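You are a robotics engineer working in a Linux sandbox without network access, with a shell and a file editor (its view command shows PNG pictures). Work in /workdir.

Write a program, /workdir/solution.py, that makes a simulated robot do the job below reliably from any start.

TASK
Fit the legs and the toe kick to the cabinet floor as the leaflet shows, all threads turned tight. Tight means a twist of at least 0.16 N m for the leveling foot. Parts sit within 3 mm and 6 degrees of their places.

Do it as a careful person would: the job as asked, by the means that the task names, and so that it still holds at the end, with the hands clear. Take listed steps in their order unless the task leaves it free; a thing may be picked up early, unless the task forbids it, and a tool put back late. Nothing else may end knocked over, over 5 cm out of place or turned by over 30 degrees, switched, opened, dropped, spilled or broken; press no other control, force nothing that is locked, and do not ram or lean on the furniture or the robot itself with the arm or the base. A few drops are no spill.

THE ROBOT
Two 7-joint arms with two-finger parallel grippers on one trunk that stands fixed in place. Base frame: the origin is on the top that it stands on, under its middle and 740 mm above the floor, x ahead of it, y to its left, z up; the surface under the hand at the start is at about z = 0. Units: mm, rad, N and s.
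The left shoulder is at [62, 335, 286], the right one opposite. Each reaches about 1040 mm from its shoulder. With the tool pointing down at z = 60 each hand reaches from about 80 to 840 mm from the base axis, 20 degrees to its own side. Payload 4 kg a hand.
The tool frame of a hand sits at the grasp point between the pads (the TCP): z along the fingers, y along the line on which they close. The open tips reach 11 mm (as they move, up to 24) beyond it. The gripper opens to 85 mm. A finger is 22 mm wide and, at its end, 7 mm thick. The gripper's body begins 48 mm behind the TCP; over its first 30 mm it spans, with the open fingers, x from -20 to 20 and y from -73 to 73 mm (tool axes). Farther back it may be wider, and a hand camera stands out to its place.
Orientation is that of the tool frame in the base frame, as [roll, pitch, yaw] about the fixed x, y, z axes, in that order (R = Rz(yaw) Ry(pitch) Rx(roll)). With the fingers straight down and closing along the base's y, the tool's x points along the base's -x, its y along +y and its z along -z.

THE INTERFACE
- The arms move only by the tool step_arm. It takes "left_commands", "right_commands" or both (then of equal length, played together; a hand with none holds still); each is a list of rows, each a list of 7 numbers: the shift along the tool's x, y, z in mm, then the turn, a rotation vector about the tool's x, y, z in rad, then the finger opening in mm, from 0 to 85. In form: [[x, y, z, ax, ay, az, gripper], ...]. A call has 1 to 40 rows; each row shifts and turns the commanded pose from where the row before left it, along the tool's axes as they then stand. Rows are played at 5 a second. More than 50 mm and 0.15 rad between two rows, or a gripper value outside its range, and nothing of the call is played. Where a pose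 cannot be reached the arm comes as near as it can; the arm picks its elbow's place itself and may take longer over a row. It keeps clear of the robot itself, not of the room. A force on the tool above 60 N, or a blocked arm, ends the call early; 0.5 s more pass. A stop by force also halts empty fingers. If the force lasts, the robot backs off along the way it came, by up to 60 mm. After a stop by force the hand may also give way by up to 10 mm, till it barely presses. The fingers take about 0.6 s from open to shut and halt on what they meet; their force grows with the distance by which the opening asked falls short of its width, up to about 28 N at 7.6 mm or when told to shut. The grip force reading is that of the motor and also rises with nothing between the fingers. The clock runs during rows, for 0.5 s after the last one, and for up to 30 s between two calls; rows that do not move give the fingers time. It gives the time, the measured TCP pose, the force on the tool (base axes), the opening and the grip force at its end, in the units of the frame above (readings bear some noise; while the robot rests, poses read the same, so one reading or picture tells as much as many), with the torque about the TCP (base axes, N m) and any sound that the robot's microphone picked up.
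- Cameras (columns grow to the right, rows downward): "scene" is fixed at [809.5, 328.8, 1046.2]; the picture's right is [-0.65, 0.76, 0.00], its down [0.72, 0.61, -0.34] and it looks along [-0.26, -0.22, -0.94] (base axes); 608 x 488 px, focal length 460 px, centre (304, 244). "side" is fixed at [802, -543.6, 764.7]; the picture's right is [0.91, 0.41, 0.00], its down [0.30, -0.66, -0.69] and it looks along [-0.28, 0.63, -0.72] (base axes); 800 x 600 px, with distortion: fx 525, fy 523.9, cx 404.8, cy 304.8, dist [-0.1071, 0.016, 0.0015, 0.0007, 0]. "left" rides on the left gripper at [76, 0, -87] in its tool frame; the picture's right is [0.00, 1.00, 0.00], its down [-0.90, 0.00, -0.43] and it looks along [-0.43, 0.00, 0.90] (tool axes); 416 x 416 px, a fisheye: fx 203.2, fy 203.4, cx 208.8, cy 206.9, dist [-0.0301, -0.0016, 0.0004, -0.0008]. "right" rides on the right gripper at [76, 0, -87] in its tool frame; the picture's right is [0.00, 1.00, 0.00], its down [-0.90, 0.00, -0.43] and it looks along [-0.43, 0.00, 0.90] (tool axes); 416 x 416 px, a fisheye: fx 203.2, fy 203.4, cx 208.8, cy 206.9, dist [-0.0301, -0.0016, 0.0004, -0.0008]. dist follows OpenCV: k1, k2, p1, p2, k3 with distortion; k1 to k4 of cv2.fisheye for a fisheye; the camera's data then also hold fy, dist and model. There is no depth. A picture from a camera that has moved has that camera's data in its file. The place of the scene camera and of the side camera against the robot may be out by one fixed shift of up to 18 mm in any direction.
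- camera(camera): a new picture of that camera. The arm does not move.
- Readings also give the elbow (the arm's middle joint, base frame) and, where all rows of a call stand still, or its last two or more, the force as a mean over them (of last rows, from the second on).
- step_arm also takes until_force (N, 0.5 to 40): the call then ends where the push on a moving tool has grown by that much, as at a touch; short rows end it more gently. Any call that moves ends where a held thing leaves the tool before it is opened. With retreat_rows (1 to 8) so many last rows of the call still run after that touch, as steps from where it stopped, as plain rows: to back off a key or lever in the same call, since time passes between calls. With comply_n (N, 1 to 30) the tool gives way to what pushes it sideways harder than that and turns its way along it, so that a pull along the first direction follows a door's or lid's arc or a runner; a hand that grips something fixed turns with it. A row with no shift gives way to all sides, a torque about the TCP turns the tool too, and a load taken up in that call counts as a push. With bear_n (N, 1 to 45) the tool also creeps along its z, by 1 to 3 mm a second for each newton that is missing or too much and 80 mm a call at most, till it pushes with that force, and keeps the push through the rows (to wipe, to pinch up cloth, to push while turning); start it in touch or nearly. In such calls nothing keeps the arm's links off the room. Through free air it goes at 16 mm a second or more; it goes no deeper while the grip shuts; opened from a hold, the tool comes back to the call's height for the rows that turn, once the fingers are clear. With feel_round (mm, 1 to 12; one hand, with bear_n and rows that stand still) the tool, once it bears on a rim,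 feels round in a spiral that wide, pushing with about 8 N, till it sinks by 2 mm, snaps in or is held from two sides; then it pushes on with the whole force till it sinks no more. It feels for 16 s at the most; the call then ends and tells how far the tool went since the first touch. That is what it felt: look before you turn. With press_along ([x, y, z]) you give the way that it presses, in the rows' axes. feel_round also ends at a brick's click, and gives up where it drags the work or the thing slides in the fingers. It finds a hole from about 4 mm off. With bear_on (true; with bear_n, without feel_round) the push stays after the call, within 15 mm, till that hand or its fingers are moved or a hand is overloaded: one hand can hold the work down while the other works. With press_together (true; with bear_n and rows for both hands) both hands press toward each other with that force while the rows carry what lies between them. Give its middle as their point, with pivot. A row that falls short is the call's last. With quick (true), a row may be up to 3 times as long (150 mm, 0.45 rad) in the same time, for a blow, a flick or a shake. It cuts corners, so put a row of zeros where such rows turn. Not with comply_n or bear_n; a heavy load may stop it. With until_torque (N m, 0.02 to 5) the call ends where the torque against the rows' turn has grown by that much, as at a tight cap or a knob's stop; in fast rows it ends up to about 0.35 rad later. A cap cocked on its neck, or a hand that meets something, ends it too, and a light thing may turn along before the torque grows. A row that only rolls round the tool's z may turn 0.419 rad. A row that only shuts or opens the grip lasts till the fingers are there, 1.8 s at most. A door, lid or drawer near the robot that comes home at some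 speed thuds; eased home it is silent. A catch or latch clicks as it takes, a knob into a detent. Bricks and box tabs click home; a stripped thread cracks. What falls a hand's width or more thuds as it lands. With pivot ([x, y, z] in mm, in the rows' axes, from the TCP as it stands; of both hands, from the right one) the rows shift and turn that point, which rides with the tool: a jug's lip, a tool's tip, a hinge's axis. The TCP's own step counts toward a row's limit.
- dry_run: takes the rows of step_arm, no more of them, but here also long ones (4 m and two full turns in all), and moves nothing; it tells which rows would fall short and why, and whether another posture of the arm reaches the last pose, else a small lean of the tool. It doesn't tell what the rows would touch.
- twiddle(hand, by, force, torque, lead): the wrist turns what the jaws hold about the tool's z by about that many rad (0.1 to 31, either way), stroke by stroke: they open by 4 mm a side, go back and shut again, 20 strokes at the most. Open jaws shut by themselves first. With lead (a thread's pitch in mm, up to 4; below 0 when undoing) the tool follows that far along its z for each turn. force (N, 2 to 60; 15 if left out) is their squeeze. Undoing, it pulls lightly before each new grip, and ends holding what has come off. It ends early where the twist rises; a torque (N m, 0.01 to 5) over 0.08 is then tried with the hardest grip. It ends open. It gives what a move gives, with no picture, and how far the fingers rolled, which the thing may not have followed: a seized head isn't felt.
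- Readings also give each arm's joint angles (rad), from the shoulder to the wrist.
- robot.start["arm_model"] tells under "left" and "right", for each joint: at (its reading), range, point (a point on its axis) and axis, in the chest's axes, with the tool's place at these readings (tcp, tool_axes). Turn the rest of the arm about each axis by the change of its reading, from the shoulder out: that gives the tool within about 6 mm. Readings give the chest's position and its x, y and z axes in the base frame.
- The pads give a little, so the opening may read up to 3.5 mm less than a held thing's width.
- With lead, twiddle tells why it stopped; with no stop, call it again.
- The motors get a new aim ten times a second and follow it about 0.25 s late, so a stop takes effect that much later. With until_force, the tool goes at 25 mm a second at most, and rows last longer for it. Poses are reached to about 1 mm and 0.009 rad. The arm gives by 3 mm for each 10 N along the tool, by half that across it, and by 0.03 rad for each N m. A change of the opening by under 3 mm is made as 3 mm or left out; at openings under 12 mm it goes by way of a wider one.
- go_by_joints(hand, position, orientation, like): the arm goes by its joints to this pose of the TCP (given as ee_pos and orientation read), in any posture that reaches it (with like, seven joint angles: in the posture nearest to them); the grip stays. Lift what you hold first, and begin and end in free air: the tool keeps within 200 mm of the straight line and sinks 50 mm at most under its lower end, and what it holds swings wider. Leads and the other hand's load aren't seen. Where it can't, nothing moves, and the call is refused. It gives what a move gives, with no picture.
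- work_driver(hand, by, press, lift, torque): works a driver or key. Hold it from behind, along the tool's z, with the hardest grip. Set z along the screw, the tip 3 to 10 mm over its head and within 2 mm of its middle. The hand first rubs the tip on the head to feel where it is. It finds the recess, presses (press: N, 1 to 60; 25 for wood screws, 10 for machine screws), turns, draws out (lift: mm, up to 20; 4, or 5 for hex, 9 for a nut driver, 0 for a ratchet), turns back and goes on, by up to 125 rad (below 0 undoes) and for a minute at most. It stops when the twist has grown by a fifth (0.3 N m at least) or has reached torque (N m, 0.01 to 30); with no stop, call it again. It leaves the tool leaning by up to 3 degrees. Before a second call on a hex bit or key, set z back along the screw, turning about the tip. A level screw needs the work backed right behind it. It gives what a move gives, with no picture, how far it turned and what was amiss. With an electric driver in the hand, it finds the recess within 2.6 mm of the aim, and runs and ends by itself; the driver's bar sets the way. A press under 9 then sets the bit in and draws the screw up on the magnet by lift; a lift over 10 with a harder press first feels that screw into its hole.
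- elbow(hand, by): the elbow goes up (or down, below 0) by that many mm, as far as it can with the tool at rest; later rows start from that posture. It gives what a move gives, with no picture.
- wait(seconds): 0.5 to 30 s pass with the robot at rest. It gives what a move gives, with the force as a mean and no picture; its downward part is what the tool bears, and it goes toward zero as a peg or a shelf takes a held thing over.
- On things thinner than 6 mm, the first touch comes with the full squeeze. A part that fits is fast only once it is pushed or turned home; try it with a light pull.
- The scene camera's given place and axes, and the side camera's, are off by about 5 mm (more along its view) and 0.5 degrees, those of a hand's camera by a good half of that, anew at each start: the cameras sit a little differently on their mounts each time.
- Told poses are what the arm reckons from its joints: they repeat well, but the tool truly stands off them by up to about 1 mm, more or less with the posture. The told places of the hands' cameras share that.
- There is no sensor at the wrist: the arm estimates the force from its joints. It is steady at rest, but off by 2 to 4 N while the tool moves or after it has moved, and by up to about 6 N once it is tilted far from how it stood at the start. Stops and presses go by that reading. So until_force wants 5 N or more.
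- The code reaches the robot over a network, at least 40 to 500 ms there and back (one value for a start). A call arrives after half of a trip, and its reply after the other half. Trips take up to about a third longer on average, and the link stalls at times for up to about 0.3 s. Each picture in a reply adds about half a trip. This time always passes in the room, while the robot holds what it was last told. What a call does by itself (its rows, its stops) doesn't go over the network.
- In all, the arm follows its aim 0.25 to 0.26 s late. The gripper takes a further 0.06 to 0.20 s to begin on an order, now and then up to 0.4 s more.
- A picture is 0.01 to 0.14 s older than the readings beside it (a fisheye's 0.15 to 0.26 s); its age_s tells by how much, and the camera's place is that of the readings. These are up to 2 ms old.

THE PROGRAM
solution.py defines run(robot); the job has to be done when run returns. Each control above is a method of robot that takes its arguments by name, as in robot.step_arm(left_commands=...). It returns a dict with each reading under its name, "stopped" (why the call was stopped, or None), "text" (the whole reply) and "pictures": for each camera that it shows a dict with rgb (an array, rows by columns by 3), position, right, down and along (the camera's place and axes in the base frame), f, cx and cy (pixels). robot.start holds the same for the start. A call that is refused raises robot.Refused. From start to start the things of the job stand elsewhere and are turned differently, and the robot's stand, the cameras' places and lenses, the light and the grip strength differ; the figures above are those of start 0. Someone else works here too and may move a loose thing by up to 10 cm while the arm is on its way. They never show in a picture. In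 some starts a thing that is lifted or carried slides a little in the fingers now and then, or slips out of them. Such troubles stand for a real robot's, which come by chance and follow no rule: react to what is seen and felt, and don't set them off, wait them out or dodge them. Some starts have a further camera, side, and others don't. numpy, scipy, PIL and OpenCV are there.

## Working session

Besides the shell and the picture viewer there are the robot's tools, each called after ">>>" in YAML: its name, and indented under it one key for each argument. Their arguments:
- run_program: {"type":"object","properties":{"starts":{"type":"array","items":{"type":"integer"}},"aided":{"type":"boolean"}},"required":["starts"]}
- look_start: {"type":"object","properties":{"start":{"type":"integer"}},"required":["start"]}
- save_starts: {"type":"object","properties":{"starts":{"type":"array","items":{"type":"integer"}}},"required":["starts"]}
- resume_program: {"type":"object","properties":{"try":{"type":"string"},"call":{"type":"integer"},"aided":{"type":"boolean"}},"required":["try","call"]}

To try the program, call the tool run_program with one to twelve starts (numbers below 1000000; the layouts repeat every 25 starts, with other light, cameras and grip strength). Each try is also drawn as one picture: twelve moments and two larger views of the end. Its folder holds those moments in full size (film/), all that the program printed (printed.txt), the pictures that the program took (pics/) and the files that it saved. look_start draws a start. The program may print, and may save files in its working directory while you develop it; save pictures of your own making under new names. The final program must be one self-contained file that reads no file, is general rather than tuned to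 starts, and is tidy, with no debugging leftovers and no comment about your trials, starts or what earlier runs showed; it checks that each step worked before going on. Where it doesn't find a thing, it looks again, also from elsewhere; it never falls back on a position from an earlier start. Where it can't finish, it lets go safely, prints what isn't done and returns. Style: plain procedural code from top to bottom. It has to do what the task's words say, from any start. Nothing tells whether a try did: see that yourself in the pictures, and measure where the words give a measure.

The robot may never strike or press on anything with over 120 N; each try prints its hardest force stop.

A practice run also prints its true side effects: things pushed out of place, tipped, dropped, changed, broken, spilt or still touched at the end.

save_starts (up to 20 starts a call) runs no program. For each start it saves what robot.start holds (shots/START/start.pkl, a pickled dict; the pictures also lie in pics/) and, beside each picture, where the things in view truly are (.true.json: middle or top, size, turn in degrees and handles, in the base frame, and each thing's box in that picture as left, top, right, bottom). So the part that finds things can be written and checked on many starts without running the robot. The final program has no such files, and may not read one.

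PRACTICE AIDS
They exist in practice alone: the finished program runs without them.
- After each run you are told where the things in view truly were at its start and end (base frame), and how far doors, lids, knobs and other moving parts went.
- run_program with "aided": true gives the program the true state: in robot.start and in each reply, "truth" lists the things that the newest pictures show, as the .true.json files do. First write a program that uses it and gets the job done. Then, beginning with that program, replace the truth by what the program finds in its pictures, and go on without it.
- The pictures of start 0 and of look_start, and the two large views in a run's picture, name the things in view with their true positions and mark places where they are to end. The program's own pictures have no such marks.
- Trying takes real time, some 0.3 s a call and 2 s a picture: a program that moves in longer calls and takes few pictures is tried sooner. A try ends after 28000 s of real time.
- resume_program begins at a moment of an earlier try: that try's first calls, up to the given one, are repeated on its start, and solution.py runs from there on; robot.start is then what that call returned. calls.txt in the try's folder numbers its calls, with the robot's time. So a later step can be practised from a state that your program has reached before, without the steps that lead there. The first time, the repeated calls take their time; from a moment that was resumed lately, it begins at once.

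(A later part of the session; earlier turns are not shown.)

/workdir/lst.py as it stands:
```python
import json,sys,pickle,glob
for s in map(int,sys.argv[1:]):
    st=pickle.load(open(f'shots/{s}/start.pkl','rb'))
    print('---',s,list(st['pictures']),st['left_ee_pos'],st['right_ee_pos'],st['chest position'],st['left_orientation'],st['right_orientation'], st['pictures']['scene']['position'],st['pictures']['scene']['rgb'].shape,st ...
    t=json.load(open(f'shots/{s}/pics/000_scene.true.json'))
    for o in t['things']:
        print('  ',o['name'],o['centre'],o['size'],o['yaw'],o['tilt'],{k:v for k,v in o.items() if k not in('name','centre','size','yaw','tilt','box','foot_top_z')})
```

View /workdir/m_scene.png

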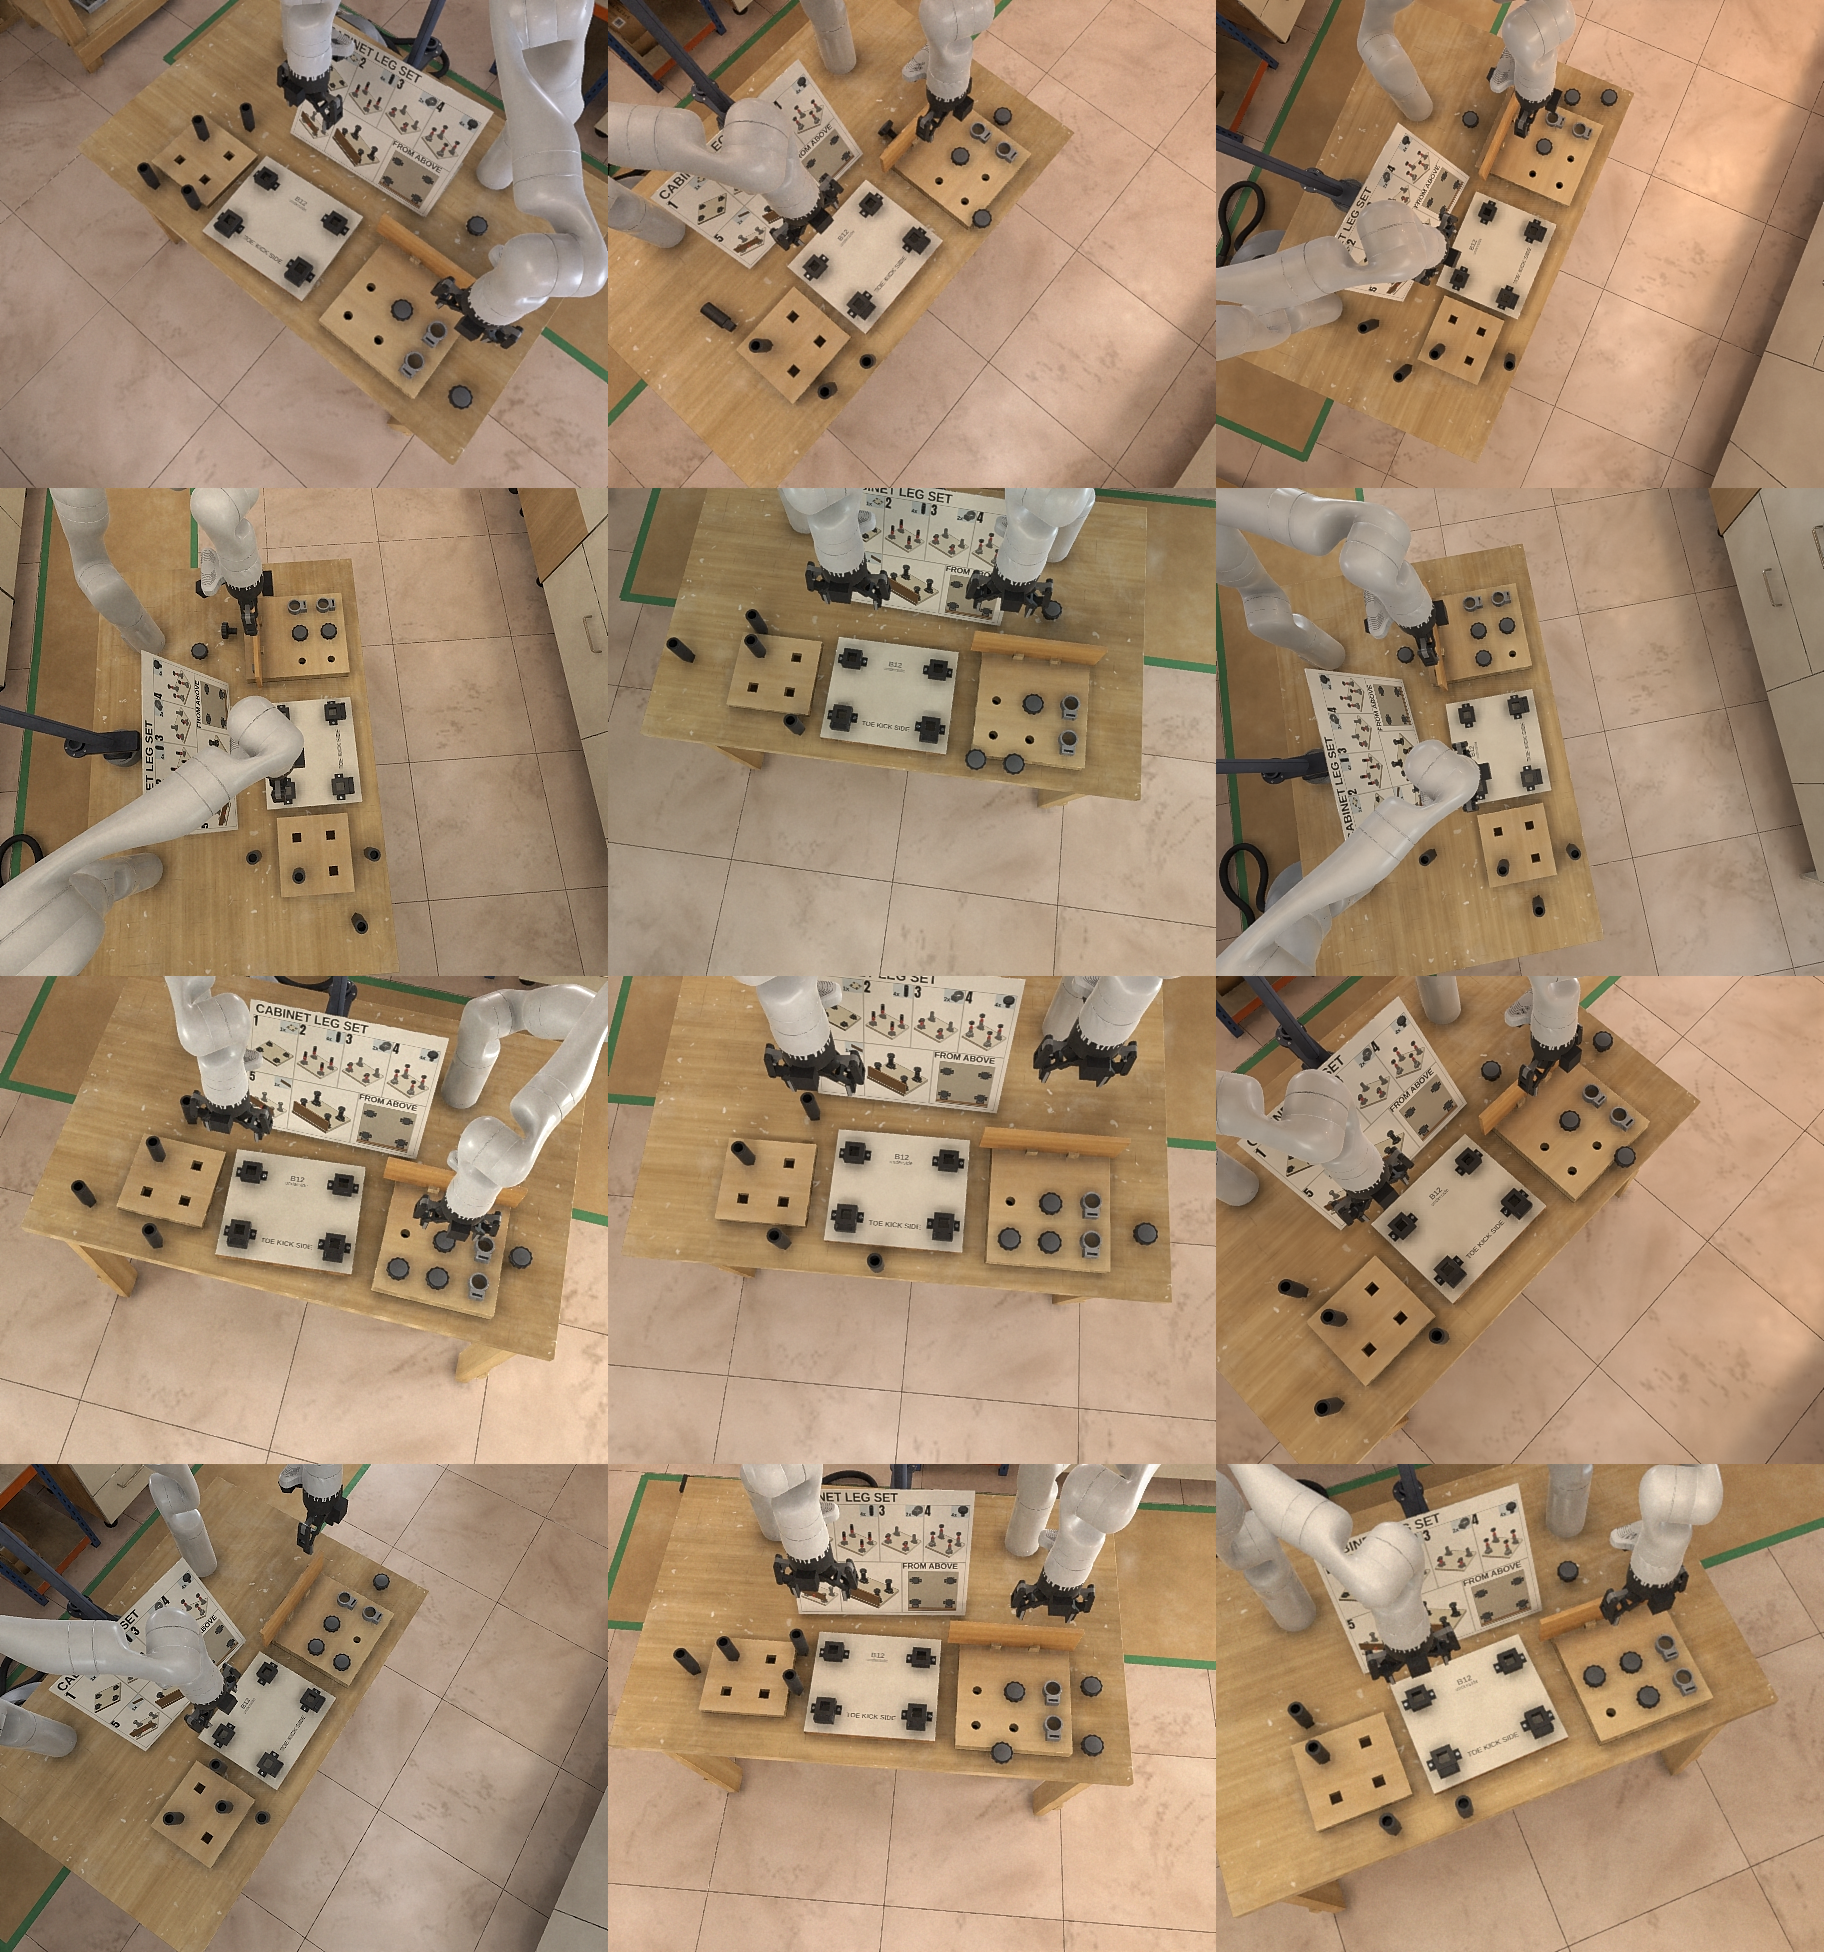

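>>> save_starts:
  starts: [12,13,14,15,16,17,18,19,20,21,22,23,24]

```text
shots/12: start.pkl, pics/000_scene.true.json, pics/000_right.true.json, pics/000_left.true.json, pics/000_side.true.json
shots/13: start.pkl, pics/000_scene.true.json, pics/000_right.true.json, pics/000_left.true.json, pics/000_side.true.json
shots/14: start.pkl, pics/000_scene.true.json, pics/000_right.true.json, pics/000_left.true.json, pics/000_side.true.json
shots/15: start.pkl, pics/000_scene.true.json, pics/000_right.true.json, pics/000_left.true.json, pics/000_side.true.json
shots/16: start.pkl, pics/000_scene.true.json, pics/000_right.true.json, pics/000_left.true.json, pics/000_side.true.json
shots/17: start.pkl, pics/000_scene.true.json, pics/000_right.true.json, pics/000_left.true.json, pics/000_side.true.json
shots/18: start.pkl, pics/000_scene.true.json, pics/000_right.true.json, pics/000_left.true.json, pics/000_side.true.json
shots/19: start.pkl, pics/000_scene.true.json, pics/000_right.true.json, pics/000_left.true.json, pics/000_side.true.json
shots/20: start.pkl, pics/000_scene.true.json, pics/000_right.true.json, pics/000_left.true.json, pics/000_side.true.json
shots/21: start.pkl, pics/000_scene.true.json, pics/000_right.true.json, pics/000_left.true.json, pics/000_side.true.json
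shots/22: start.pkl, pics/000_scene.true.json, pics/000_right.true.json, pics/000_left.true.json, pics/000_side.true.json
shots/23: start.pkl, pics/000_scene.true.json, pics/000_right.true.json, pics/000_left.true.json, pics/000_side.true.json
shots/24: start.pkl, pics/000_scene.true.json, pics/000_right.true.json, pics/000_left.true.json, pics/000_side.true.json
```

```bash
cd /workdir; python3 lst.py 12 13 14 15 16 17 18 19 20 21 22 23 24 | sed -e 's/\[32.0, 32.0, 90.0\]//; s/\[48.0, 48.0, 42.0\]//; s/{}//; s/\.0//g' | grep -v ring | grep -v board | cut -c1-150
python3 -c "
import cv2,numpy as np
ims=[cv2.resize(cv2.imread(f'shots/{s}/pics/000_scene.png'),(608,488)) for s in range(12,24)]
cv2.imwrite('m_scene.png',np.vstack([np.hstack(ims[i*3:i*3+3]) for i in range(4)]))
"
```

```text
--- 12 ['scene', 'right', 'left', 'side'] [425.2, 339, 351.5] [458, -35.7, 262.1] [-0.1, 0, 285.7] [3.138, 002, -3.138] [3.141, 0, -3.141] [ 722.2  -5
   cabinet floor [500, 65, 23] [300, 260, 46] 91 0 
   leg tube [285, -231, 45]  -70 0 
   leg tube [654, -181, 45]  118 0 
   leg tube [461, -267, 49]  91 0 
   leg tube [653, -264, 45]  -35 0 
   leveling foot [600, 320, 27]  90 0 
   leveling foot [467, 571, 21]  171 0 
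   leveling foot [515, 320, 27]  90 0 
   leveling foot [515, 405, 27]  90 0 
   leg stand [505, -222, 10] [200, 190, 20] 91 0 
   cabinet leg leaflet [184, 48, 133] [420, 193, 265] 97 0 
   foot rack [500, 405, 26] [260, 300, 52] 90 0 
--- 13 ['scene', 'right', 'left', 'side'] [465.5, 281.5, 292.9] [449.7, -98.3, 290.8] [-0.1, -0.1, 285.9] [3.141, 002, 3.142] [-3.142, 0, 3.141] [ 798
   cabinet floor [510, -20, 23] [300, 260, 46] 90 0 
   leg tube [483, -515, 45]  -103 0 
   leg tube [596, -208, 45]  -4 0 
   leg tube [465, -365, 49]  90 0 
   leg tube [650, -312, 45]  138 0 
   leveling foot [600, 220, 27]  90 0 
   leveling foot [684, 500, 21]  -115 0 
   leveling foot [541, 478, 21]  -54 0 
   leveling foot [515, 305, 27]  90 0 
   foot rack [500, 305, 26] [260, 300, 52] 90 0 
   cabinet leg leaflet [216, 16, 133] [420, 193, 265] 93 0 
   leg stand [510, -320, 10] [200, 190, 20] 90 0 
--- 14 ['scene', 'right', 'left', 'side'] [492.6, 304, 263] [433.1, -156.8, 349.8] [-0, -0.1, 285.8] [-3.139, 002, 3.142] [3.138, 003, 3.138] [ 865.9 
   cabinet floor [510, -20, 23] [300, 260, 46] 90 0 
   leg tube [637, -306, 45]  11 0 
   leg tube [676, -224, 45]  80 0 
   leg tube [461, -343, 49]  94 0 
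   leg tube [679, 16, 45]  13 0 
   leveling foot [541, 519, 21]  -162 0 
   leveling foot [600, 305, 27]  90 0 
   leveling foot [315, 249, 24]  -96 90 
   leveling foot [515, 305, 27]  90 0 
   foot rack [500, 305, 26] [260, 300, 52] 90 0 
   cabinet leg leaflet [199, -48, 133] [420, 193, 265] 80 0 
   leg stand [503, -295, 10] [200, 190, 20] 94 0 
--- 15 ['scene', 'right', 'left', 'side'] [416.8, 192.7, 326] [431.3, -159.7, 346.5] [0, -0.1, 285.8] [3.141, 0, -3.142] [-3.141, 0, 3.141] [ 934.1 -3
   cabinet floor [505, -23, 23] [300, 260, 46] 91 0 
   leg tube [308, -267, 45]  -69 0 
   leg tube [643, -337, 45]  -173 0 
   leg tube [465, -365, 49]  90 0 
   leg tube [517, -542, 45]  3 0 
   leveling foot [585, 508, 21]  -146 0 
   leveling foot [514, 220, 27]  126 0 
   leveling foot [401, 492, 21]  88 0 
   leveling foot [515, 305, 27]  90 0 
   foot rack [500, 305, 26] [260, 300, 52] 90 0 
   leg stand [510, -320, 10] [200, 190, 20] 90 0 
   cabinet leg leaflet [185, -12, 133] [420, 193, 265] 87 0 
--- 16 ['scene', 'right', 'left', 'side'] [406.2, 215.8, 338.1] [535.3, -89, 266.3] [0.1, -0.1, 285.6] [-3.14, 0, 3.141] [-3.14, 002, 3.141] [ 813.6  
   cabinet floor [510, -20, 23] [300, 260, 46] 90 0 
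   leg tube [647, -242, 45]  -70 0 
   leg tube [397, -484, 45]  59 0 
   leg tube [465, -365, 49]  90 0 
   leg tube [256, -246, 45]  -140 0 
   leveling foot [520, 511, 21]  -1 0 
   leveling foot [599, 501, 21]  -15 0 
   leveling foot [515, 220, 27]  90 0 
   leveling foot [515, 305, 27]  90 0 
   leg stand [510, -320, 10] [200, 190, 20] 90 0 
   foot rack [500, 305, 26] [260, 300, 52] 90 0 
   cabinet leg leaflet [202, 19, 133] [420, 193, 265] 89 0 
--- 17 ['scene', 'right', 'left', 'side'] [455.6, 296.6, 291.1] [371.4, -60.2, 333.7] [0, -0.1, 285.8] [-3.14, 002, -3.14] [3.14, 002, 3.14] [ 834.9  
   cabinet floor [512, -41, 23] [300, 260, 46] 87 0 
   leg tube [657, -254, 45]  -160 0 
   leg tube [334, -388, 45]  -37 0 
   leg tube [465, -365, 49]  90 0 
   leg tube [440, -514, 45]  -39 0 
   leveling foot [675, 332, 21]  -53 0 
   leveling foot [596, 489, 21]  164 0 
   leveling foot [515, 220, 27]  90 0 
   leveling foot [515, 305, 27]  90 0 
   foot rack [500, 305, 26] [260, 300, 52] 90 0 
   cabinet leg leaflet [215, -22, 133] [420, 193, 265] 87 0 
   leg stand [510, -320, 10] [200, 190, 20] 90 0 
--- 18 ['scene', 'right', 'left', 'side'] [411.1, 205.9, 348.5] [487, -240.9, 250.9] [0.2, -0, 285.8] [3.142, 0, 3.14] [3.141, 0, 3.141] [ 920.5  -37.
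   cabinet floor [499, -51, 23] [300, 260, 46] 91 0 
   leg tube [655, -260, 45]  -58 0 
   leg tube [567, -494, 45]  14 0 
   leg tube [465, -365, 49]  90 0 
   leg tube [239, -274, 45]  10 0 
   leveling foot [485, 529, 21]  166 0 
   leveling foot [695, 184, 21]  -131 0 
   leveling foot [507, 219, 27]  90 0 
   leveling foot [508, 304, 27]  90 0 
   leg stand [510, -320, 10] [200, 190, 20] 90 0 
   foot rack [493, 304, 26] [260, 300, 52] 90 0 
   cabinet leg leaflet [186, -18, 133] [420, 193, 265] 88 0 
--- 19 ['scene', 'right', 'left', 'side'] [364.4, 280.3, 347.9] [369, -72.1, 340.1] [-0.1, 0, 285.7] [-3.142, 0, 3.141] [-3.141, -002, 3.142] [ 875.7 
   cabinet floor [500, 19, 23] [300, 260, 46] 90 0 
   leg tube [252, -236, 45]  158 0 
   leg tube [277, -333, 45]  -17 0 
   leg tube [465, -315, 49]  90 0 
   leg tube [655, -233, 45]  -37 0 
   leveling foot [508, 564, 21]  -52 0 
   leveling foot [689, 380, 24]  -87 90 
   leveling foot [307, 286, 24]  -100 90 
   leveling foot [515, 355, 27]  90 0 
   cabinet leg leaflet [182, 46, 133] [420, 193, 265] 92 0 
   foot rack [500, 355, 26] [260, 300, 52] 90 0 
   leg stand [510, -270, 10] [200, 190, 20] 90 0 
--- 20 ['scene', 'right', 'left', 'side'] [480.5, 253.6, 250.8] [432.9, -156.7, 266.2] [-0, 0.3, 285.7] [-3.142, 0, 3.141] [3.142, 002, 3.14] [ 928.3 
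   cabinet floor [523, -29, 23] [300, 260, 46] 86 0 
   leg tube [659, -224, 45]  161 0 
   leg tube [325, -264, 45]  77 0 
   leg tube [469, -370, 49]  85 0 
   leg tube [657, -315, 45]  98 0 
   leveling foot [319, 284, 18]  84 62 
   leveling foot [596, 310, 27]  91 0 
   leveling foot [512, 223, 27]  91 0 
   leveling foot [511, 308, 27]  91 0 
   foot rack [496, 308, 26] [260, 300, 52] 91 0 
   leg stand [518, -329, 10] [200, 190, 20] 85 0 
   cabinet leg leaflet [188, -5, 133] [420, 193, 265] 86 0 
--- 21 ['scene', 'right', 'left', 'side'] [388.6, 245.9, 317.1] [365.7, -88.5, 333.3] [-0.1, 0.2, 285.7] [3.142, 0, -3.141] [3.141, 0, -3.141] [ 853.8
   cabinet floor [478, -34, 23] [300, 260, 46] 89 0 
   leg tube [659, -274, 45]  -116 0 
   leg tube [688, 31, 45]  44 0 
   leg tube [465, -365, 49]  90 0 
   leg tube [655, -119, 45]  -96 0 
   leveling foot [608, 518, 21]  174 0 
   leveling foot [600, 305, 27]  90 0 
   leveling foot [675, 321, 21]  -111 0 
   leveling foot [515, 305, 27]  90 0 
   cabinet leg leaflet [186, -58, 133] [420, 193, 265] 91 0 
   foot rack [500, 305, 26] [260, 300, 52] 90 0 
   leg stand [510, -320, 10] [200, 190, 20] 90 0 
--- 22 ['scene', 'right', 'left', 'side'] [383.3, 254.1, 304.8] [436.7, -142.7, 315.8] [0.1, 0.1, 286] [3.142, 0, -3.142] [3.141, 002, -3.14] [ 771.  
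   cabinet floor [496, -42, 23] [300, 260, 46] 87 0 
   leg tube [530, -490, 45]  -63 0 
   leg tube [653, -358, 45]  45 0 
   leg tube [465, -365, 49]  90 0 
   leg tube [635, -454, 45]  -61 0 
   leveling foot [600, 220, 27]  90 0 
   leveling foot [676, 337, 21]  -157 0 
   leveling foot [254, 329, 21]  -150 0 
   leveling foot [515, 305, 27]  90 0 
   foot rack [500, 305, 26] [260, 300, 52] 90 0 
   cabinet leg leaflet [193, -54, 133] [420, 193, 265] 94 0 
   leg stand [510, -320, 10] [200, 190, 20] 90 0 
--- 23 ['scene', 'right', 'left', 'side'] [513.2, 450.2, 265.7] [375.6, -14.7, 244.4] [-0.2, 0.1, 285.9] [-3.14, 0, 3.14] [-3.14, -002, 3.139] [ 837.8
   cabinet floor [510, 30, 23] [300, 260, 46] 90 0 
   leg tube [445, -457, 45]  -135 0 
   leg tube [348, -189, 45]  31 0 
   leg tube [465, -315, 49]  90 0 
   leg tube [619, -344, 45]  177 0 
   leveling foot [600, 270, 27]  90 0 
   leveling foot [583, 562, 21]  0 0 
   leveling foot [515, 270, 27]  90 0 
   leveling foot [515, 355, 27]  90 0 
   cabinet leg leaflet [202, 38, 133] [420, 193, 265] 87 0 
   foot rack [500, 355, 26] [260, 300, 52] 90 0 
   leg stand [510, -270, 10] [200, 190, 20] 90 0 
--- 24 ['scene', 'right', 'left', 'side'] [410.5, 356.2, 300.9] [375.1, -30.3, 271.7] [-0.1, 0, 285.9] [3.14, 002, 3.14] [3.141, 0, -3.141] [ 528.1  -
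   cabinet floor [482, 12, 23] [300, 260, 46] 85 0 
   leg tube [255, -394, 45]  120 0 
   leg tube [589, -268, 45]  -160 0 
   leg tube [415, -315, 49]  90 0 
   leg tube [463, -477, 45]  -178 0 
   leveling foot [550, 270, 27]  90 0 
   leveling foot [442, 551, 21]  -169 0 
   leveling foot [179, 293, 21]  -24 0 
   leveling foot [465, 355, 27]  90 0 
   cabinet leg leaflet [169, -2, 133] [420, 193, 265] 93 0 
   foot rack [450, 355, 26] [260, 300, 52] 90 0 
   leg stand [460, -270, 10] [200, 190, 20] 90 0 
```

>>> look_start:
  start: 3

```text
time: 0.0
left_ee_pos: [405.4, 217.6, 317.6]
left_orientation: [-3.141, 0.0, -3.141]
left_force: [0.0, 0.0, 0.0]
left_ft_torque: [0.0, 0.0, 0.0]
left_grip_width: 85.2
left_finger_force: 0.0
left_joint angles: [-0.593, 0.337, -1.211, 1.649, 0.321, 1.379, 2.48]
left_elbow: [165.0, 412.0, 685.0]
right_ee_pos: [442.1, -125.4, 283.0]
right_orientation: [-3.142, 0.0, -3.142]
right_force: [0.0, 0.0, 0.0]
right_ft_torque: [0.0, 0.0, 0.0]
right_grip_width: 85.2
right_finger_force: 0.1
right_joint angles: [0.042, 0.394, -0.648, 1.531, 0.243, 1.299, 2.424]
right_elbow: [217.8, -330.0, 676.1]
chest position: [0.1, 0.1, 285.8]
chest axes: [[1.0, 0.0, 0.0], [0.0, 1.0, 0.0], [0.0, 0.0, 1.0]]
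pictures: runs/003_start3/pics/000_scene.png, runs/003_start3/pics/000_right.png, runs/003_start3/pics/000_left.png, runs/003_start3/pics/000_side.png
```

```bash
cd /workdir; mkdir -p dev; cat > dev/base.py <<'E'
import numpy as np, cv2, pickle, os
from scipy.spatial.transform import Rotation as Rot
np.set_printoptions(precision=2,suppress=True,linewidth=160)
class G: pass
def init(robot):
    G.robot=robot; G.last=robot.start; G.grip={h:min(85,max(0,robot.start[h+'_grip_width'])) for h in('left','right')}; G.n=0
def pose(h):
    return np.array(G.last[h+'_ee_pos'],float), Rot.from_euler('xyz',G.last[h+'_orientation']).as_matrix()
def down(yaw_deg=0,pitch_deg=0,roll_deg=0):
    R0=np.diag([-1.,1,-1])
    return Rot.from_euler('z',yaw_deg,degrees=True).as_matrix()@Rot.from_euler('y',pitch_deg,degrees=True).as_matrix()@Rot.from_euler('x',roll_deg,degrees=True).as_matrix()@R0
def rows_to(p0,R0,p1,R1,grip,step=40,astep=0.14):
    rv=Rot.from_matrix(R0.T@R1).as_rotvec()
    n=int(max(1,np.ceil(np.linalg.norm(p1-p0)/step),np.ceil(np.linalg.norm(rv)/astep)))
    rows=[];R=R0
    for i in range(n):
        d=R.T@(p1-p0)/n
        rows.append([*map(float,d),*map(float,rv/n),float(grip)])
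        R=R@Rot.from_rotvec(rv/n).as_matrix()
    return rows
def step(h,rows,**kw):
    G.last=G.robot.step_arm(**{h+'_commands':rows},**kw); G.grip[h]=rows[-1][6]
    return G.last
def move(h,p,R=None,grip=None,step_=40,**kw):
    p0,R0=pose(h)
    if R is None:R=R0
    if grip is None: grip=G.grip[h]
    rows=rows_to(p0,R0,np.array(p,float),R,grip,step_)
    for i in range(0,len(rows),40):
        r=step(h,rows[i:i+40],**kw)
        if r['stopped']: print('STOP',r['stopped']);break
    return r
def snap(cam,name):
    r=G.robot.camera(camera=cam); p=r['pictures'][cam]
    pickle.dump((p,r.get('truth')),open(f'{name}.pkl','wb')); cv2.imwrite(f'{name}.png',p['rgb'][...,::-1]); return p
def truth(name,r=None):
    t=(r or G.robot.start)['truth']
    if isinstance(t,dict): t=t['things']
    return [o for o in t if o['name']==name]
E
cat > dev/e1.py <<'E'
def run(robot):
    init(robot)
    print(os.getcwd(), [m for m in dir(robot) if not m.startswith('_')])
    print(robot.start['truth'])
    lf=truth('cabinet leg leaflet')[0]; c=np.array(lf['centre'])
    r=move('left',[450,500,300],down(0)); print(r['text']); print(r.keys())
    r=move('right',[450,-350,300],down(0))
    snap('scene','scene_clear'); snap('side','side_clear')
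    r=move('right',[450,-200,300],down(-90)); print(r['text'])
    r=move('right',[450,-100,300],down(90)); print(r['text'])
    r=move('right',[450,0,300],down(179)); print(r['text'])
    snap('right','leaf_all')
    for i,y in enumerate([-150,-50,50,150]):
        move('right',[c[0]+70,c[1]+y,250],down(180,25)); snap('right',f'leaf_u{i}')
    for i,y in enumerate([140,0,-140]):
        move('right',[c[0]+120,c[1]+y,130],down(180,15)); snap('right',f'leaf_l{i}')
    print(G.last['text'])
E
cat dev/base.py dev/e1.py > solution.py
```

```text
(no output)
```

>>> run_program:
  starts: [0]
  aided: true

```text
start 0: the program ran to its end; ended at 34 s after 22 calls; force stops 0; side effects: none; picture: runs/004_start0/film.png
truly, at the start (base frame, mm): cabinet floor middle [521.0, 7.0, 23.0], turned 94.0 degrees; leg tube middle [360.0, -251.0, 45.0], turned 4.0 degrees; leg tube middle [619.0, -199.0, 45.0], turned 101.0 degrees; leg tube middle [465.0, -315.0, 49.0], turned 90.0 degrees; leg tube middle [644.0, -323.0, 45.0], turned -86.0 degrees; toe kick ring middle [598.0, 440.0, 44.0], turned 90.0 degrees; toe kick ring middle [513.0, 440.0, 44.0], turned 90.0 degrees; toe kick board middle [385.0, 345.0, 77.0], turned 90.0 degrees; leveling foot middle [586.0, 557.0, 21.0], turned -37.0 degrees; leveling foot middle [232.0, 374.0, 21.0], turned 169.0 degrees; leveling foot middle [415.0, 553.0, 21.0], turned -152.0 degrees; leveling foot middle [515.0, 355.0, 27.0], turned 90.0 degrees; foot rack middle [500.0, 355.0, 26.0], turned 90.0 degrees; cabinet leg leaflet middle [195.0, 48.0, 133.0], turned 93.0 degrees; leg stand middle [510.0, -270.0, 10.0], turned 90.0 degrees
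truly, at the end (base frame, mm): cabinet floor middle [521.0, 7.0, 23.0], turned 94.0 degrees; leg tube middle [360.0, -251.0, 45.0], turned 4.0 degrees; leg tube middle [619.0, -199.0, 45.0], turned 101.0 degrees; leg tube middle [465.0, -315.0, 49.0], turned 90.0 degrees; leg tube middle [644.0, -323.0, 45.0], turned -86.0 degrees; toe kick ring middle [598.0, 440.0, 44.0], turned 90.0 degrees; toe kick ring middle [513.0, 440.0, 44.0], turned 90.0 degrees; toe kick board middle [385.0, 345.0, 77.0], turned 90.0 degrees; leveling foot middle [586.0, 557.0, 21.0], turned -37.0 degrees; leveling foot middle [232.0, 374.0, 21.0], turned 169.0 degrees; leveling foot middle [415.0, 553.0, 21.0], turned -152.0 degrees; leveling foot middle [515.0, 355.0, 27.0], turned 90.0 degrees; cabinet leg leaflet middle [195.0, 48.0, 133.0], turned 93.0 degrees; leg stand middle [510.0, -270.0, 10.0], turned 90.0 degrees; foot rack middle [500.0, 355.0, 26.0], turned 90.0 degrees
 1.143]
right_elbow: [177.1, -328.9, 690.1]
right joints allow a turn about the tool's z of: [4.363, -2.793]
chest position: [-0.0, 0.1, 285.9]
chest axes: [[1.0, 0.0, 0.0], [0.0, 1.0, 0.0], [0.0, 0.0, 1.0]]
time: 14.8
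left_ee_pos: [450.2, 499.2, 300.0]
left_orientation: [3.141, 0.0, -3.141]
left_force: [0.4, -0.1, -0.7]
left_ft_torque: [0.23, 0.14, 0.12]
left_grip_width: 85.2
left_finger_force: 0.1
left_joint angles: [0.325, 0.421, 1.093, 1.56, -0.377, 1.393, -2.34]
left_elbow: [230.0, 281.9, 668.0]
right_ee_pos: [449.6, -100.4, 299.9]
right_orientation: [-3.138, 0.005, -1.571]
right_force: [0.1, 0.7, 2.3]
right_ft_torque: [-0.29, -0.06, -0.31]
right_grip_width: 85.2
right_finger_force: 0.1
right_joint angles: [0.644, 0.349, 0.166, 1.456, -0.061, 1.337, -2.046]
right_elbow: [179.0, -248.1, 681.1]
right joints allow a turn about the tool's z of: [1.92, -6.109]
chest position: [-0.0, 0.1, 285.9]
chest axes: [[1.0, 0.0, 0.0], [0.0, 1.0, 0.0], [0.0, 0.0, 1.0]]
time: 18.1
left_ee_pos: [450.3, 499.2, 300.0]
left_orientation: [3.141, 0.0, -3.141]
left_force: [0.4, -0.1, -0.7]
left_ft_torque: [0.24, 0.15, 0.12]
left_grip_width: 85.2
left_finger_force: 0.0
left_joint angles: [0.325, 0.421, 1.093, 1.56, -0.377, 1.393, -2.34]
left_elbow: [230.0, 281.9, 668.0]
right_ee_pos: [449.8, 0.3, 300.9]
right_orientation: [3.14, 0.0, -0.016]
right_force: [-0.4, -0.4, 0.6]
right_ft_torque: [-0.13, -0.31, -0.01]
right_grip_width: 85.2
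right_finger_force: 0.1
right_joint angles: [0.602, 0.504, -0.173, 1.215, 0.084, 1.429, -0.78]
right_elbow: [229.9, -219.9, 655.1]
right joints allow a turn about the tool's z of: [2.967, -4.538]
chest position: [-0.0, 0.1, 285.9]
chest axes: [[1.0, 0.0, 0.0], [0.0, 1.0, 0.0], [0.0, 0.0, 1.0]]
time: 33.0
left_ee_pos: [450.3, 499.1, 300.0]
left_orientation: [3.141, 0.0, -3.141]
left_force: [0.7, -0.1, 0.0]
left_ft_torque: [0.22, 0.23, 0.1]
left_grip_width: 85.2
left_finger_force: 0.1
left_joint angles: [0.325, 0.421, 1.093, 1.559, -0.377, 1.393, -2.34]
left_elbow: [231.0, 282.0, 668.0]
right_ee_pos: [315.5, -92.7, 130.2]
right_orientation: [3.138, -0.258, 0.005]
right_force: [-1.7, -0.7, -2.8]
right_ft_torque: [0.19, -0.51, 0.0]
right_grip_width: 85.2
right_finger_force: 0.1
right_joint angles: [0.602, 0.319, -0.403, 2.244, 0.677, 0.557, -1.545]
right_elbow: [170.1, -261.1, 686.0]
right joints allow a turn about the tool's z of: [3.142, -5.236]
chest position: [-0.0, 0.1, 285.9]
chest axes: [[1.0, -0.0001, 0.0], [0.0001, 1.0, 0.0], [0.0, 0.0, 1.0]]
```

```bash
cd /workdir/runs/004_start0; ls . pics; head -c 1500 printed.txt; echo; cat calls.txt | cut -c1-200; cat > /workdir/dev/mont.py <<'E'
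import sys,cv2,numpy as np
out,cols,scale=sys.argv[1],int(sys.argv[2]),float(sys.argv[3])
ims=[]
for f in sys.argv[4:]:
    crop=None
    if '@' in f: f,c=f.split('@'); crop=list(map(int,c.split(',')))
    im=cv2.imread(f)
    if crop: im=im[crop[1]:crop[3],crop[0]:crop[2]]
    im=cv2.resize(im,None,fx=scale,fy=scale,interpolation=cv2.INTER_CUBIC)
    cv2.putText(im,f.split('/')[-1][:-4],(3,12),0,0.45,(0,255,255),1); ims.append(im)
H=max(i.shape[0] for i in ims);W=max(i.shape[1] for i in ims)
ims=[np.pad(i,((0,H-i.shape[0]),(0,W-i.shape[1]),(0,0))) for i in ims]
while len(ims)%cols: ims.append(np.zeros_like(ims[0]))
cv2.imwrite(out,np.vstack([np.hstack(ims[i:i+cols]) for i in range(0,len(ims),cols)]))
E
python3 - <<'E'
import cv2,numpy as np
ims=[cv2.rotate(cv2.imread(f'{n}.png'),cv2.ROTATE_180) for n in ['leaf_u0','leaf_u1','leaf_u2','leaf_u3','leaf_l2','leaf_l1','leaf_l0','leaf_all']]
ims=[cv2.resize(i,None,fx=1.2,fy=1.2,interpolation=cv2.INTER_CUBIC) for i in ims]
cv2.imwrite('/workdir/v.png',np.vstack([np.hstack(ims[:4]),np.hstack(ims[4:])]))
E
```

```text
.:
calls.txt
film
film.png
leaf_all.pkl
leaf_all.png
leaf_l0.pkl
leaf_l0.png
leaf_l1.pkl
leaf_l1.png
leaf_l2.pkl
leaf_l2.png
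leaf_u0.pkl
leaf_u0.png
leaf_u1.pkl
leaf_u1.png
leaf_u2.pkl
leaf_u2.png
leaf_u3.pkl
leaf_u3.png
pics
printed.txt
scene_clear.pkl
scene_clear.png
side_clear.pkl
side_clear.png
solution.py

pics:
000_left.json
000_left.png
000_right.json
000_right.png
000_scene.json
000_scene.png
000_side.json
000_side.png
004_scene.json
004_scene.png
005_side.json
005_side.png
010_right.json
010_right.png
013_right.json
013_right.png
015_right.json
015_right.png
017_right.json
017_right.png
020_right.json
020_right.png
022_right.json
022_right.png
024_right.json
024_right.png
027_right.json
027_right.png
/workdir/runs/004_start0 ['Refused', 'start']
[{'name': 'cabinet floor', 'centre': [521.0, 7.0, 23.0], 'size': [300.0, 260.0, 46.0], 'yaw': 94.0, 'tilt': 0, 'foot_top_z': [0.0, 46.0]}, {'name': 'leg tube', 'centre': [360.0, -251.0, 45.0], 'size': [32.0, 32.0, 90.0], 'yaw': 4.0, 'tilt': 0, 'foot_top_z': [0.0, 90.0]}, {'name': 'leg tube', 'centre': [619.0, -199.0, 45.0], 'size': [32.0, 32.0, 90.0], 'yaw': 101.0, 'tilt': 0, 'foot_top_z': [0.0, 90.0]}, {'name': 'leg tube', 'centre': [465.0, -315.0, 49.0], 'size': [32.0, 32.0, 90.0], 'yaw': 90.0, 'tilt': 0, 'foot_top_z': [4.0, 94.0]}, {'name': 'leg tube', 'centre': [644.0, -323.0, 45.0], 'size': [32.0, 32.0, 90.0], 'yaw': -86.0, 'tilt': 0, 'foot_top_z': [0.0, 90.0]}, {'name': 'toe kick ring', 'centre': [598.0, 440.0, 44.0], 'size': [41.0, 56.0, 20.0], 'yaw': 90.0, 'tilt': 0, 'foot_top_z': [34.0, 54.0]}, {'name': 'toe kick ring', 'centre': [513.0, 440.0, 44.0], 'size': [41.0, 56.0, 20.0], 'yaw': 90.0, 'tilt': 0, 'foot_top_z': [34.0, 54.0]}, {'name': 'toe kick board', 'centre': [385.0, 345.0, 77.0], 'size': [300.0, 22.0, 85.0], 'yaw': 90.0, 'tilt': 0, 'foot_top_z': [34.0, 119.0]}, {'name': 'leveling foot', 'centre': [586.0, 557.0, 21.0], 'size':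 [48.0, 48.0, 42.0], 'yaw': -37.0, 'tilt': 0, 'foot_top_z': [0.0, 42.0]}, {'name': 'leveling foot', 'centre': [232.0, 374.0, 21.0], 'size': [48.0, 48.0, 42.0], 'yaw': 169.0, 'tilt': 0, 'foot_top_z': [0.0, 42.0]}, {'name': 'leveling foot', 'centre': [415.0, 553.0, 21.0], 'size': [48.0, 48.0, 4
1 2.1 s step_arm
2 5.1 s step_arm
3 5.4 s camera
4 6.0 s camera
5 9.4 s step_arm
6 14.8 s step_arm
7 18.1 s step_arm
8 18.4 s camera
9 20.7 s step_arm
10 21.0 s camera
11 22.6 s step_arm
12 22.9 s camera
13 24.5 s step_arm
14 24.8 s camera
15 26.5 s step_arm
16 26.8 s camera
17 28.6 s step_arm
18 28.9 s camera
19 30.8 s step_arm
20 31.1 s camera
21 33.0 s step_arm
22 33.4 s camera
```

View /workdir/v.png

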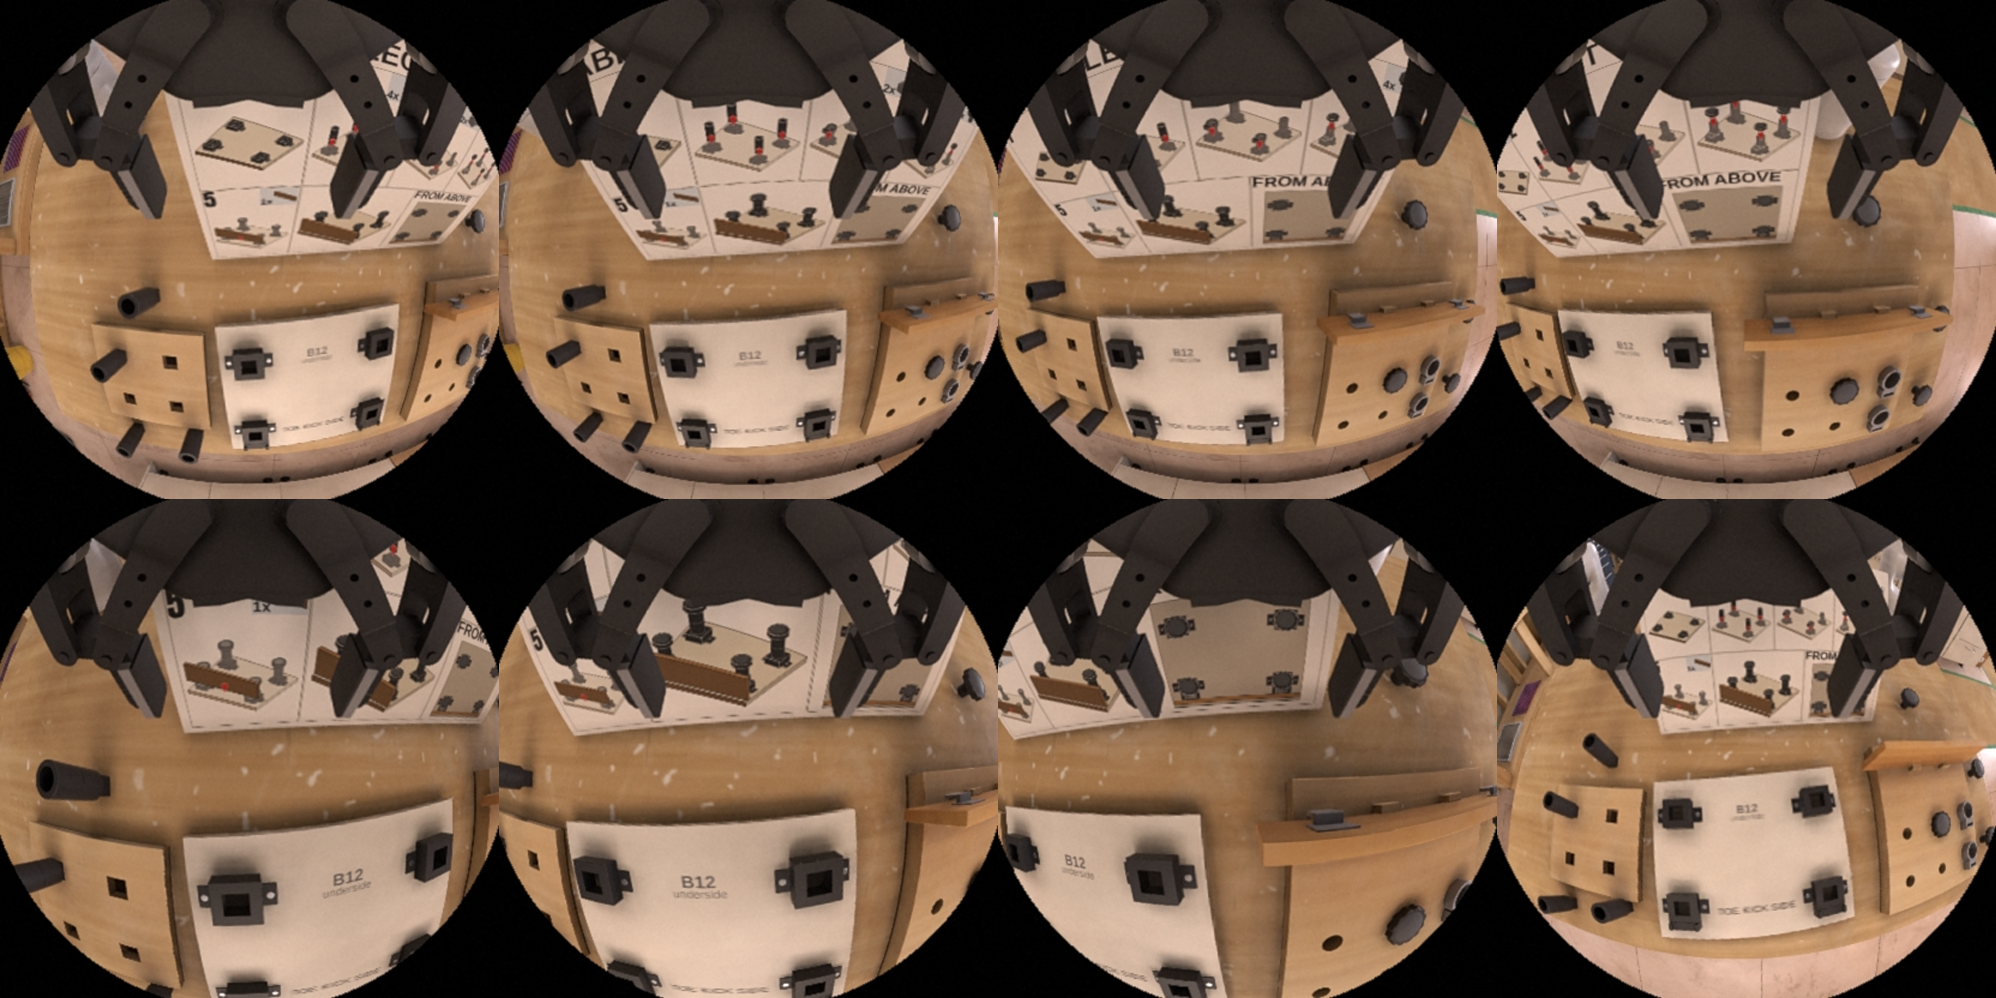

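```bash
cd /workdir; cat > dev/e2.py <<'E'
def camto(h,pt,R,dist,dirv=None):
    # place the camera so that pt lies at dist along dirv
    if dirv is None: dirv=R@np.array([-0.2,0,0.98])
    cam=np.array(pt)-dist*np.array(dirv)
    return move(h,cam-R@np.array([76,0,-87]),R)
def run(robot):
    init(robot)
    lf=truth('cabinet leg leaflet')[0]; c=np.array(lf['centre'])
    r=move('left',[450,500,300],down(0))
    n=np.array([0.81,0.04,0.59]); up=np.array([-0.59,-0.03,0.81]); s=np.array([-0.05,1,0])
    move('right',[450,-100,300],down(0,30))
    for j,(v,ys) in enumerate([(50,[-150,-50,50,150]),(-70,[140,0,-140])]):
      for i,y in enumerate(ys):
        r=camto('right',c+s*y+up*v+(np.array([0,0,45]) if j else 0),down(0,60 if j==0 else 50),135,-n); snap('right',f'leaf_{j}{i}'); print(r['right_ee_pos'],r['right_orientation'])
    move('right',[450,-100,250],down(0,0))
    # sockets
    for i,(p,R) in enumerate([([600,-90,80],down(0)),([660,-90,80],down(0)),([600,-60,80],down(-90)),([600,-160,80],down(-90)),([620,-90,80],down(-180)),([490,-90,80],down(0))]):
        move('right',p,R); snap('right',f'sock{i}')
    move('right',[500,-200,160],down(0))
    move('right',[530,-315,130],down(0)); snap('right','tube0')
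    move('right',[430,-200,160],down(0))
    move('right',[460,-190,90],down(0)); snap('right','tube1')
    move('right',[400,-300,300],down(0))
    move('left',[640,440,200],down(0))
    move('left',[650,440,80],down(0)); snap('left','ring0')
    move('left',[600,440,80],down(0)); snap('left','ring1')
    move('left',[600,350,80],down(0)); snap('left','ring2')
    move('left',[660,540,70],down(0)); snap('left','foot0')
    move('left',[500,440,200],down(0))
    move('left',[380,440,150],down(0)); snap('left','board0')
    move('left',[440,440,150],down(0)); snap('left','board1')
    move('left',[440,345,150],down(0)); snap('left','board2')
    move('left',[380,345,200],down(0,-20)); snap('left','board3')
    move('left',[350,440,150],down(0,-20)); snap('left','board4')
    move('left',[340,440,90],down(0,-30)); snap('left','board5')
E
cat dev/base.py dev/e2.py > solution.py
cat > dev/cam.py <<'E'
import numpy as np, cv2, pickle
def project(p,P):
    P=np.asarray(P,float); d=P-p['position']
    x=d@p['right'];y=d@p['down'];z=d@p['along']
    fy=p.get('fy',p['f'])
    if p.get('model')=='fisheye':
        r=np.hypot(x,y)+1e-9; th=np.arctan2(r,z); k=p['dist']; t2=th*th
        td=th*(1+t2*(k[0]+t2*(k[1]+t2*(k[2]+t2*k[3]))))
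        u=x/r*td; v=y/r*td
    else:
        u=x/z;v=y/z
        if 'dist' in p:
            k1,k2,p1,p2,k3=p['dist']; r2=u*u+v*v; g=1+r2*(k1+r2*(k2+r2*k3))
            u,v=u*g+2*p1*u*v+p2*(r2+2*u*u), v*g+p1*(r2+2*v*v)+2*p2*u*v
    return np.stack([p['f']*u+p['cx'],fy*v+p['cy']],-1)
def rect(p,o,ex,ey,w,h,s):
    # picture of the plane through o (its centre), ex to the right, ey down; s px per mm
    a=(np.arange(int(w*s))+.5)/s-w/2; b=(np.arange(int(h*s))+.5)/s-h/2
    P=np.array(o,float)+a[None,:,None]*np.array(ex,float)+b[:,None,None]*np.array(ey,float)
    uv=project(p,P).astype(np.float32)
    return cv2.remap(p['rgb'],uv[...,0],uv[...,1],cv2.INTER_CUBIC)[...,::-1].copy()
def load(f):
    p=pickle.load(open(f,'rb')); return p[0] if isinstance(p,tuple) else p
def gam(im,g=0.6): return (255*(im/255.)**g).astype(np.uint8)
def grid(ims,cols):
    H=max(i.shape[0] for i in ims);W=max(i.shape[1] for i in ims)
    ims=[np.pad(i,((0,H-i.shape[0]),(0,W-i.shape[1]),(0,0))) for i in ims]
    while len(ims)%cols: ims.append(np.zeros_like(ims[0]))
    return np.vstack([np.hstack(ims[i:i+cols]) for i in range(0,len(ims),cols)])
E
```

```text
(no output)
```

>>> run_program:
  starts: [0]
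  aided: true

```text
start 0: the program ran to its end; ended at 83 s after 58 calls; force stops 0; side effects: none; picture: runs/005_start0/film.png
truly, at the start (base frame, mm): cabinet floor middle [521.0, 7.0, 23.0], turned 94.0 degrees; leg tube middle [360.0, -251.0, 45.0], turned 4.0 degrees; leg tube middle [619.0, -199.0, 45.0], turned 101.0 degrees; leg tube middle [465.0, -315.0, 49.0], turned 90.0 degrees; leg tube middle [644.0, -323.0, 45.0], turned -86.0 degrees; toe kick ring middle [598.0, 440.0, 44.0], turned 90.0 degrees; toe kick ring middle [513.0, 440.0, 44.0], turned 90.0 degrees; toe kick board middle [385.0, 345.0, 77.0], turned 90.0 degrees; leveling foot middle [586.0, 557.0, 21.0], turned -37.0 degrees; leveling foot middle [232.0, 374.0, 21.0], turned 169.0 degrees; leveling foot middle [415.0, 553.0, 21.0], turned -152.0 degrees; leveling foot middle [515.0, 355.0, 27.0], turned 90.0 degrees; foot rack middle [500.0, 355.0, 26.0], turned 90.0 degrees; cabinet leg leaflet middle [195.0, 48.0, 133.0], turned 93.0 degrees; leg stand middle [510.0, -270.0, 10.0], turned 90.0 degrees
truly, at the end (base frame, mm): cabinet floor middle [521.0, 7.0, 23.0], turned 94.0 degrees; leg tube middle [360.0, -251.0, 45.0], turned 4.0 degrees; leg tube middle [619.0, -199.0, 45.0], turned 101.0 degrees; leg tube middle [465.0, -315.0, 49.0], turned 90.0 degrees; leg tube middle [644.0, -323.0, 45.0], turned -86.0 degrees; toe kick ring middle [612.0, 451.0, 44.0], turned 94.0 degrees; toe kick ring middle [528.0, 445.0, 44.0], turned 94.0 degrees; toe kick board middle [410.0, 337.0, 77.0], turned 95.0 degrees; leveling foot middle [586.0, 557.0, 21.0], turned -37.0 degrees; leveling foot middle [232.0, 374.0, 21.0], turned 169.0 degrees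; leveling foot middle [415.0, 553.0, 21.0], turned -152.0 degrees; leveling foot middle [537.0, 360.0, 27.0], turned 94.0 degrees; foot rack middle [523.0, 359.0, 26.0], turned 95.0 degrees; leg stand middle [510.0, -270.0, 10.0], turned 90.0 degrees; cabinet leg leaflet middle [195.0, 48.0, 133.0], turned 93.0 degrees
[244.2, -98.5, 145.1] [-3.131, -1.052, 3.128]
[240.0, 3.0, 143.7] [-3.14, -1.042, -3.141]
[235.7, 101.9, 144.4] [-3.138, -1.052, -3.14]
[230.2, 201.4, 143.6] [3.14, -1.044, 3.138]
[320.8, 201.1, 99.9] [3.107, -0.815, -3.11]
[327.0, 49.2, 77.1] [-3.117, -0.927, 3.114]
[334.5, -84.1, 87.4] [-3.131, -0.88, 3.131]
```

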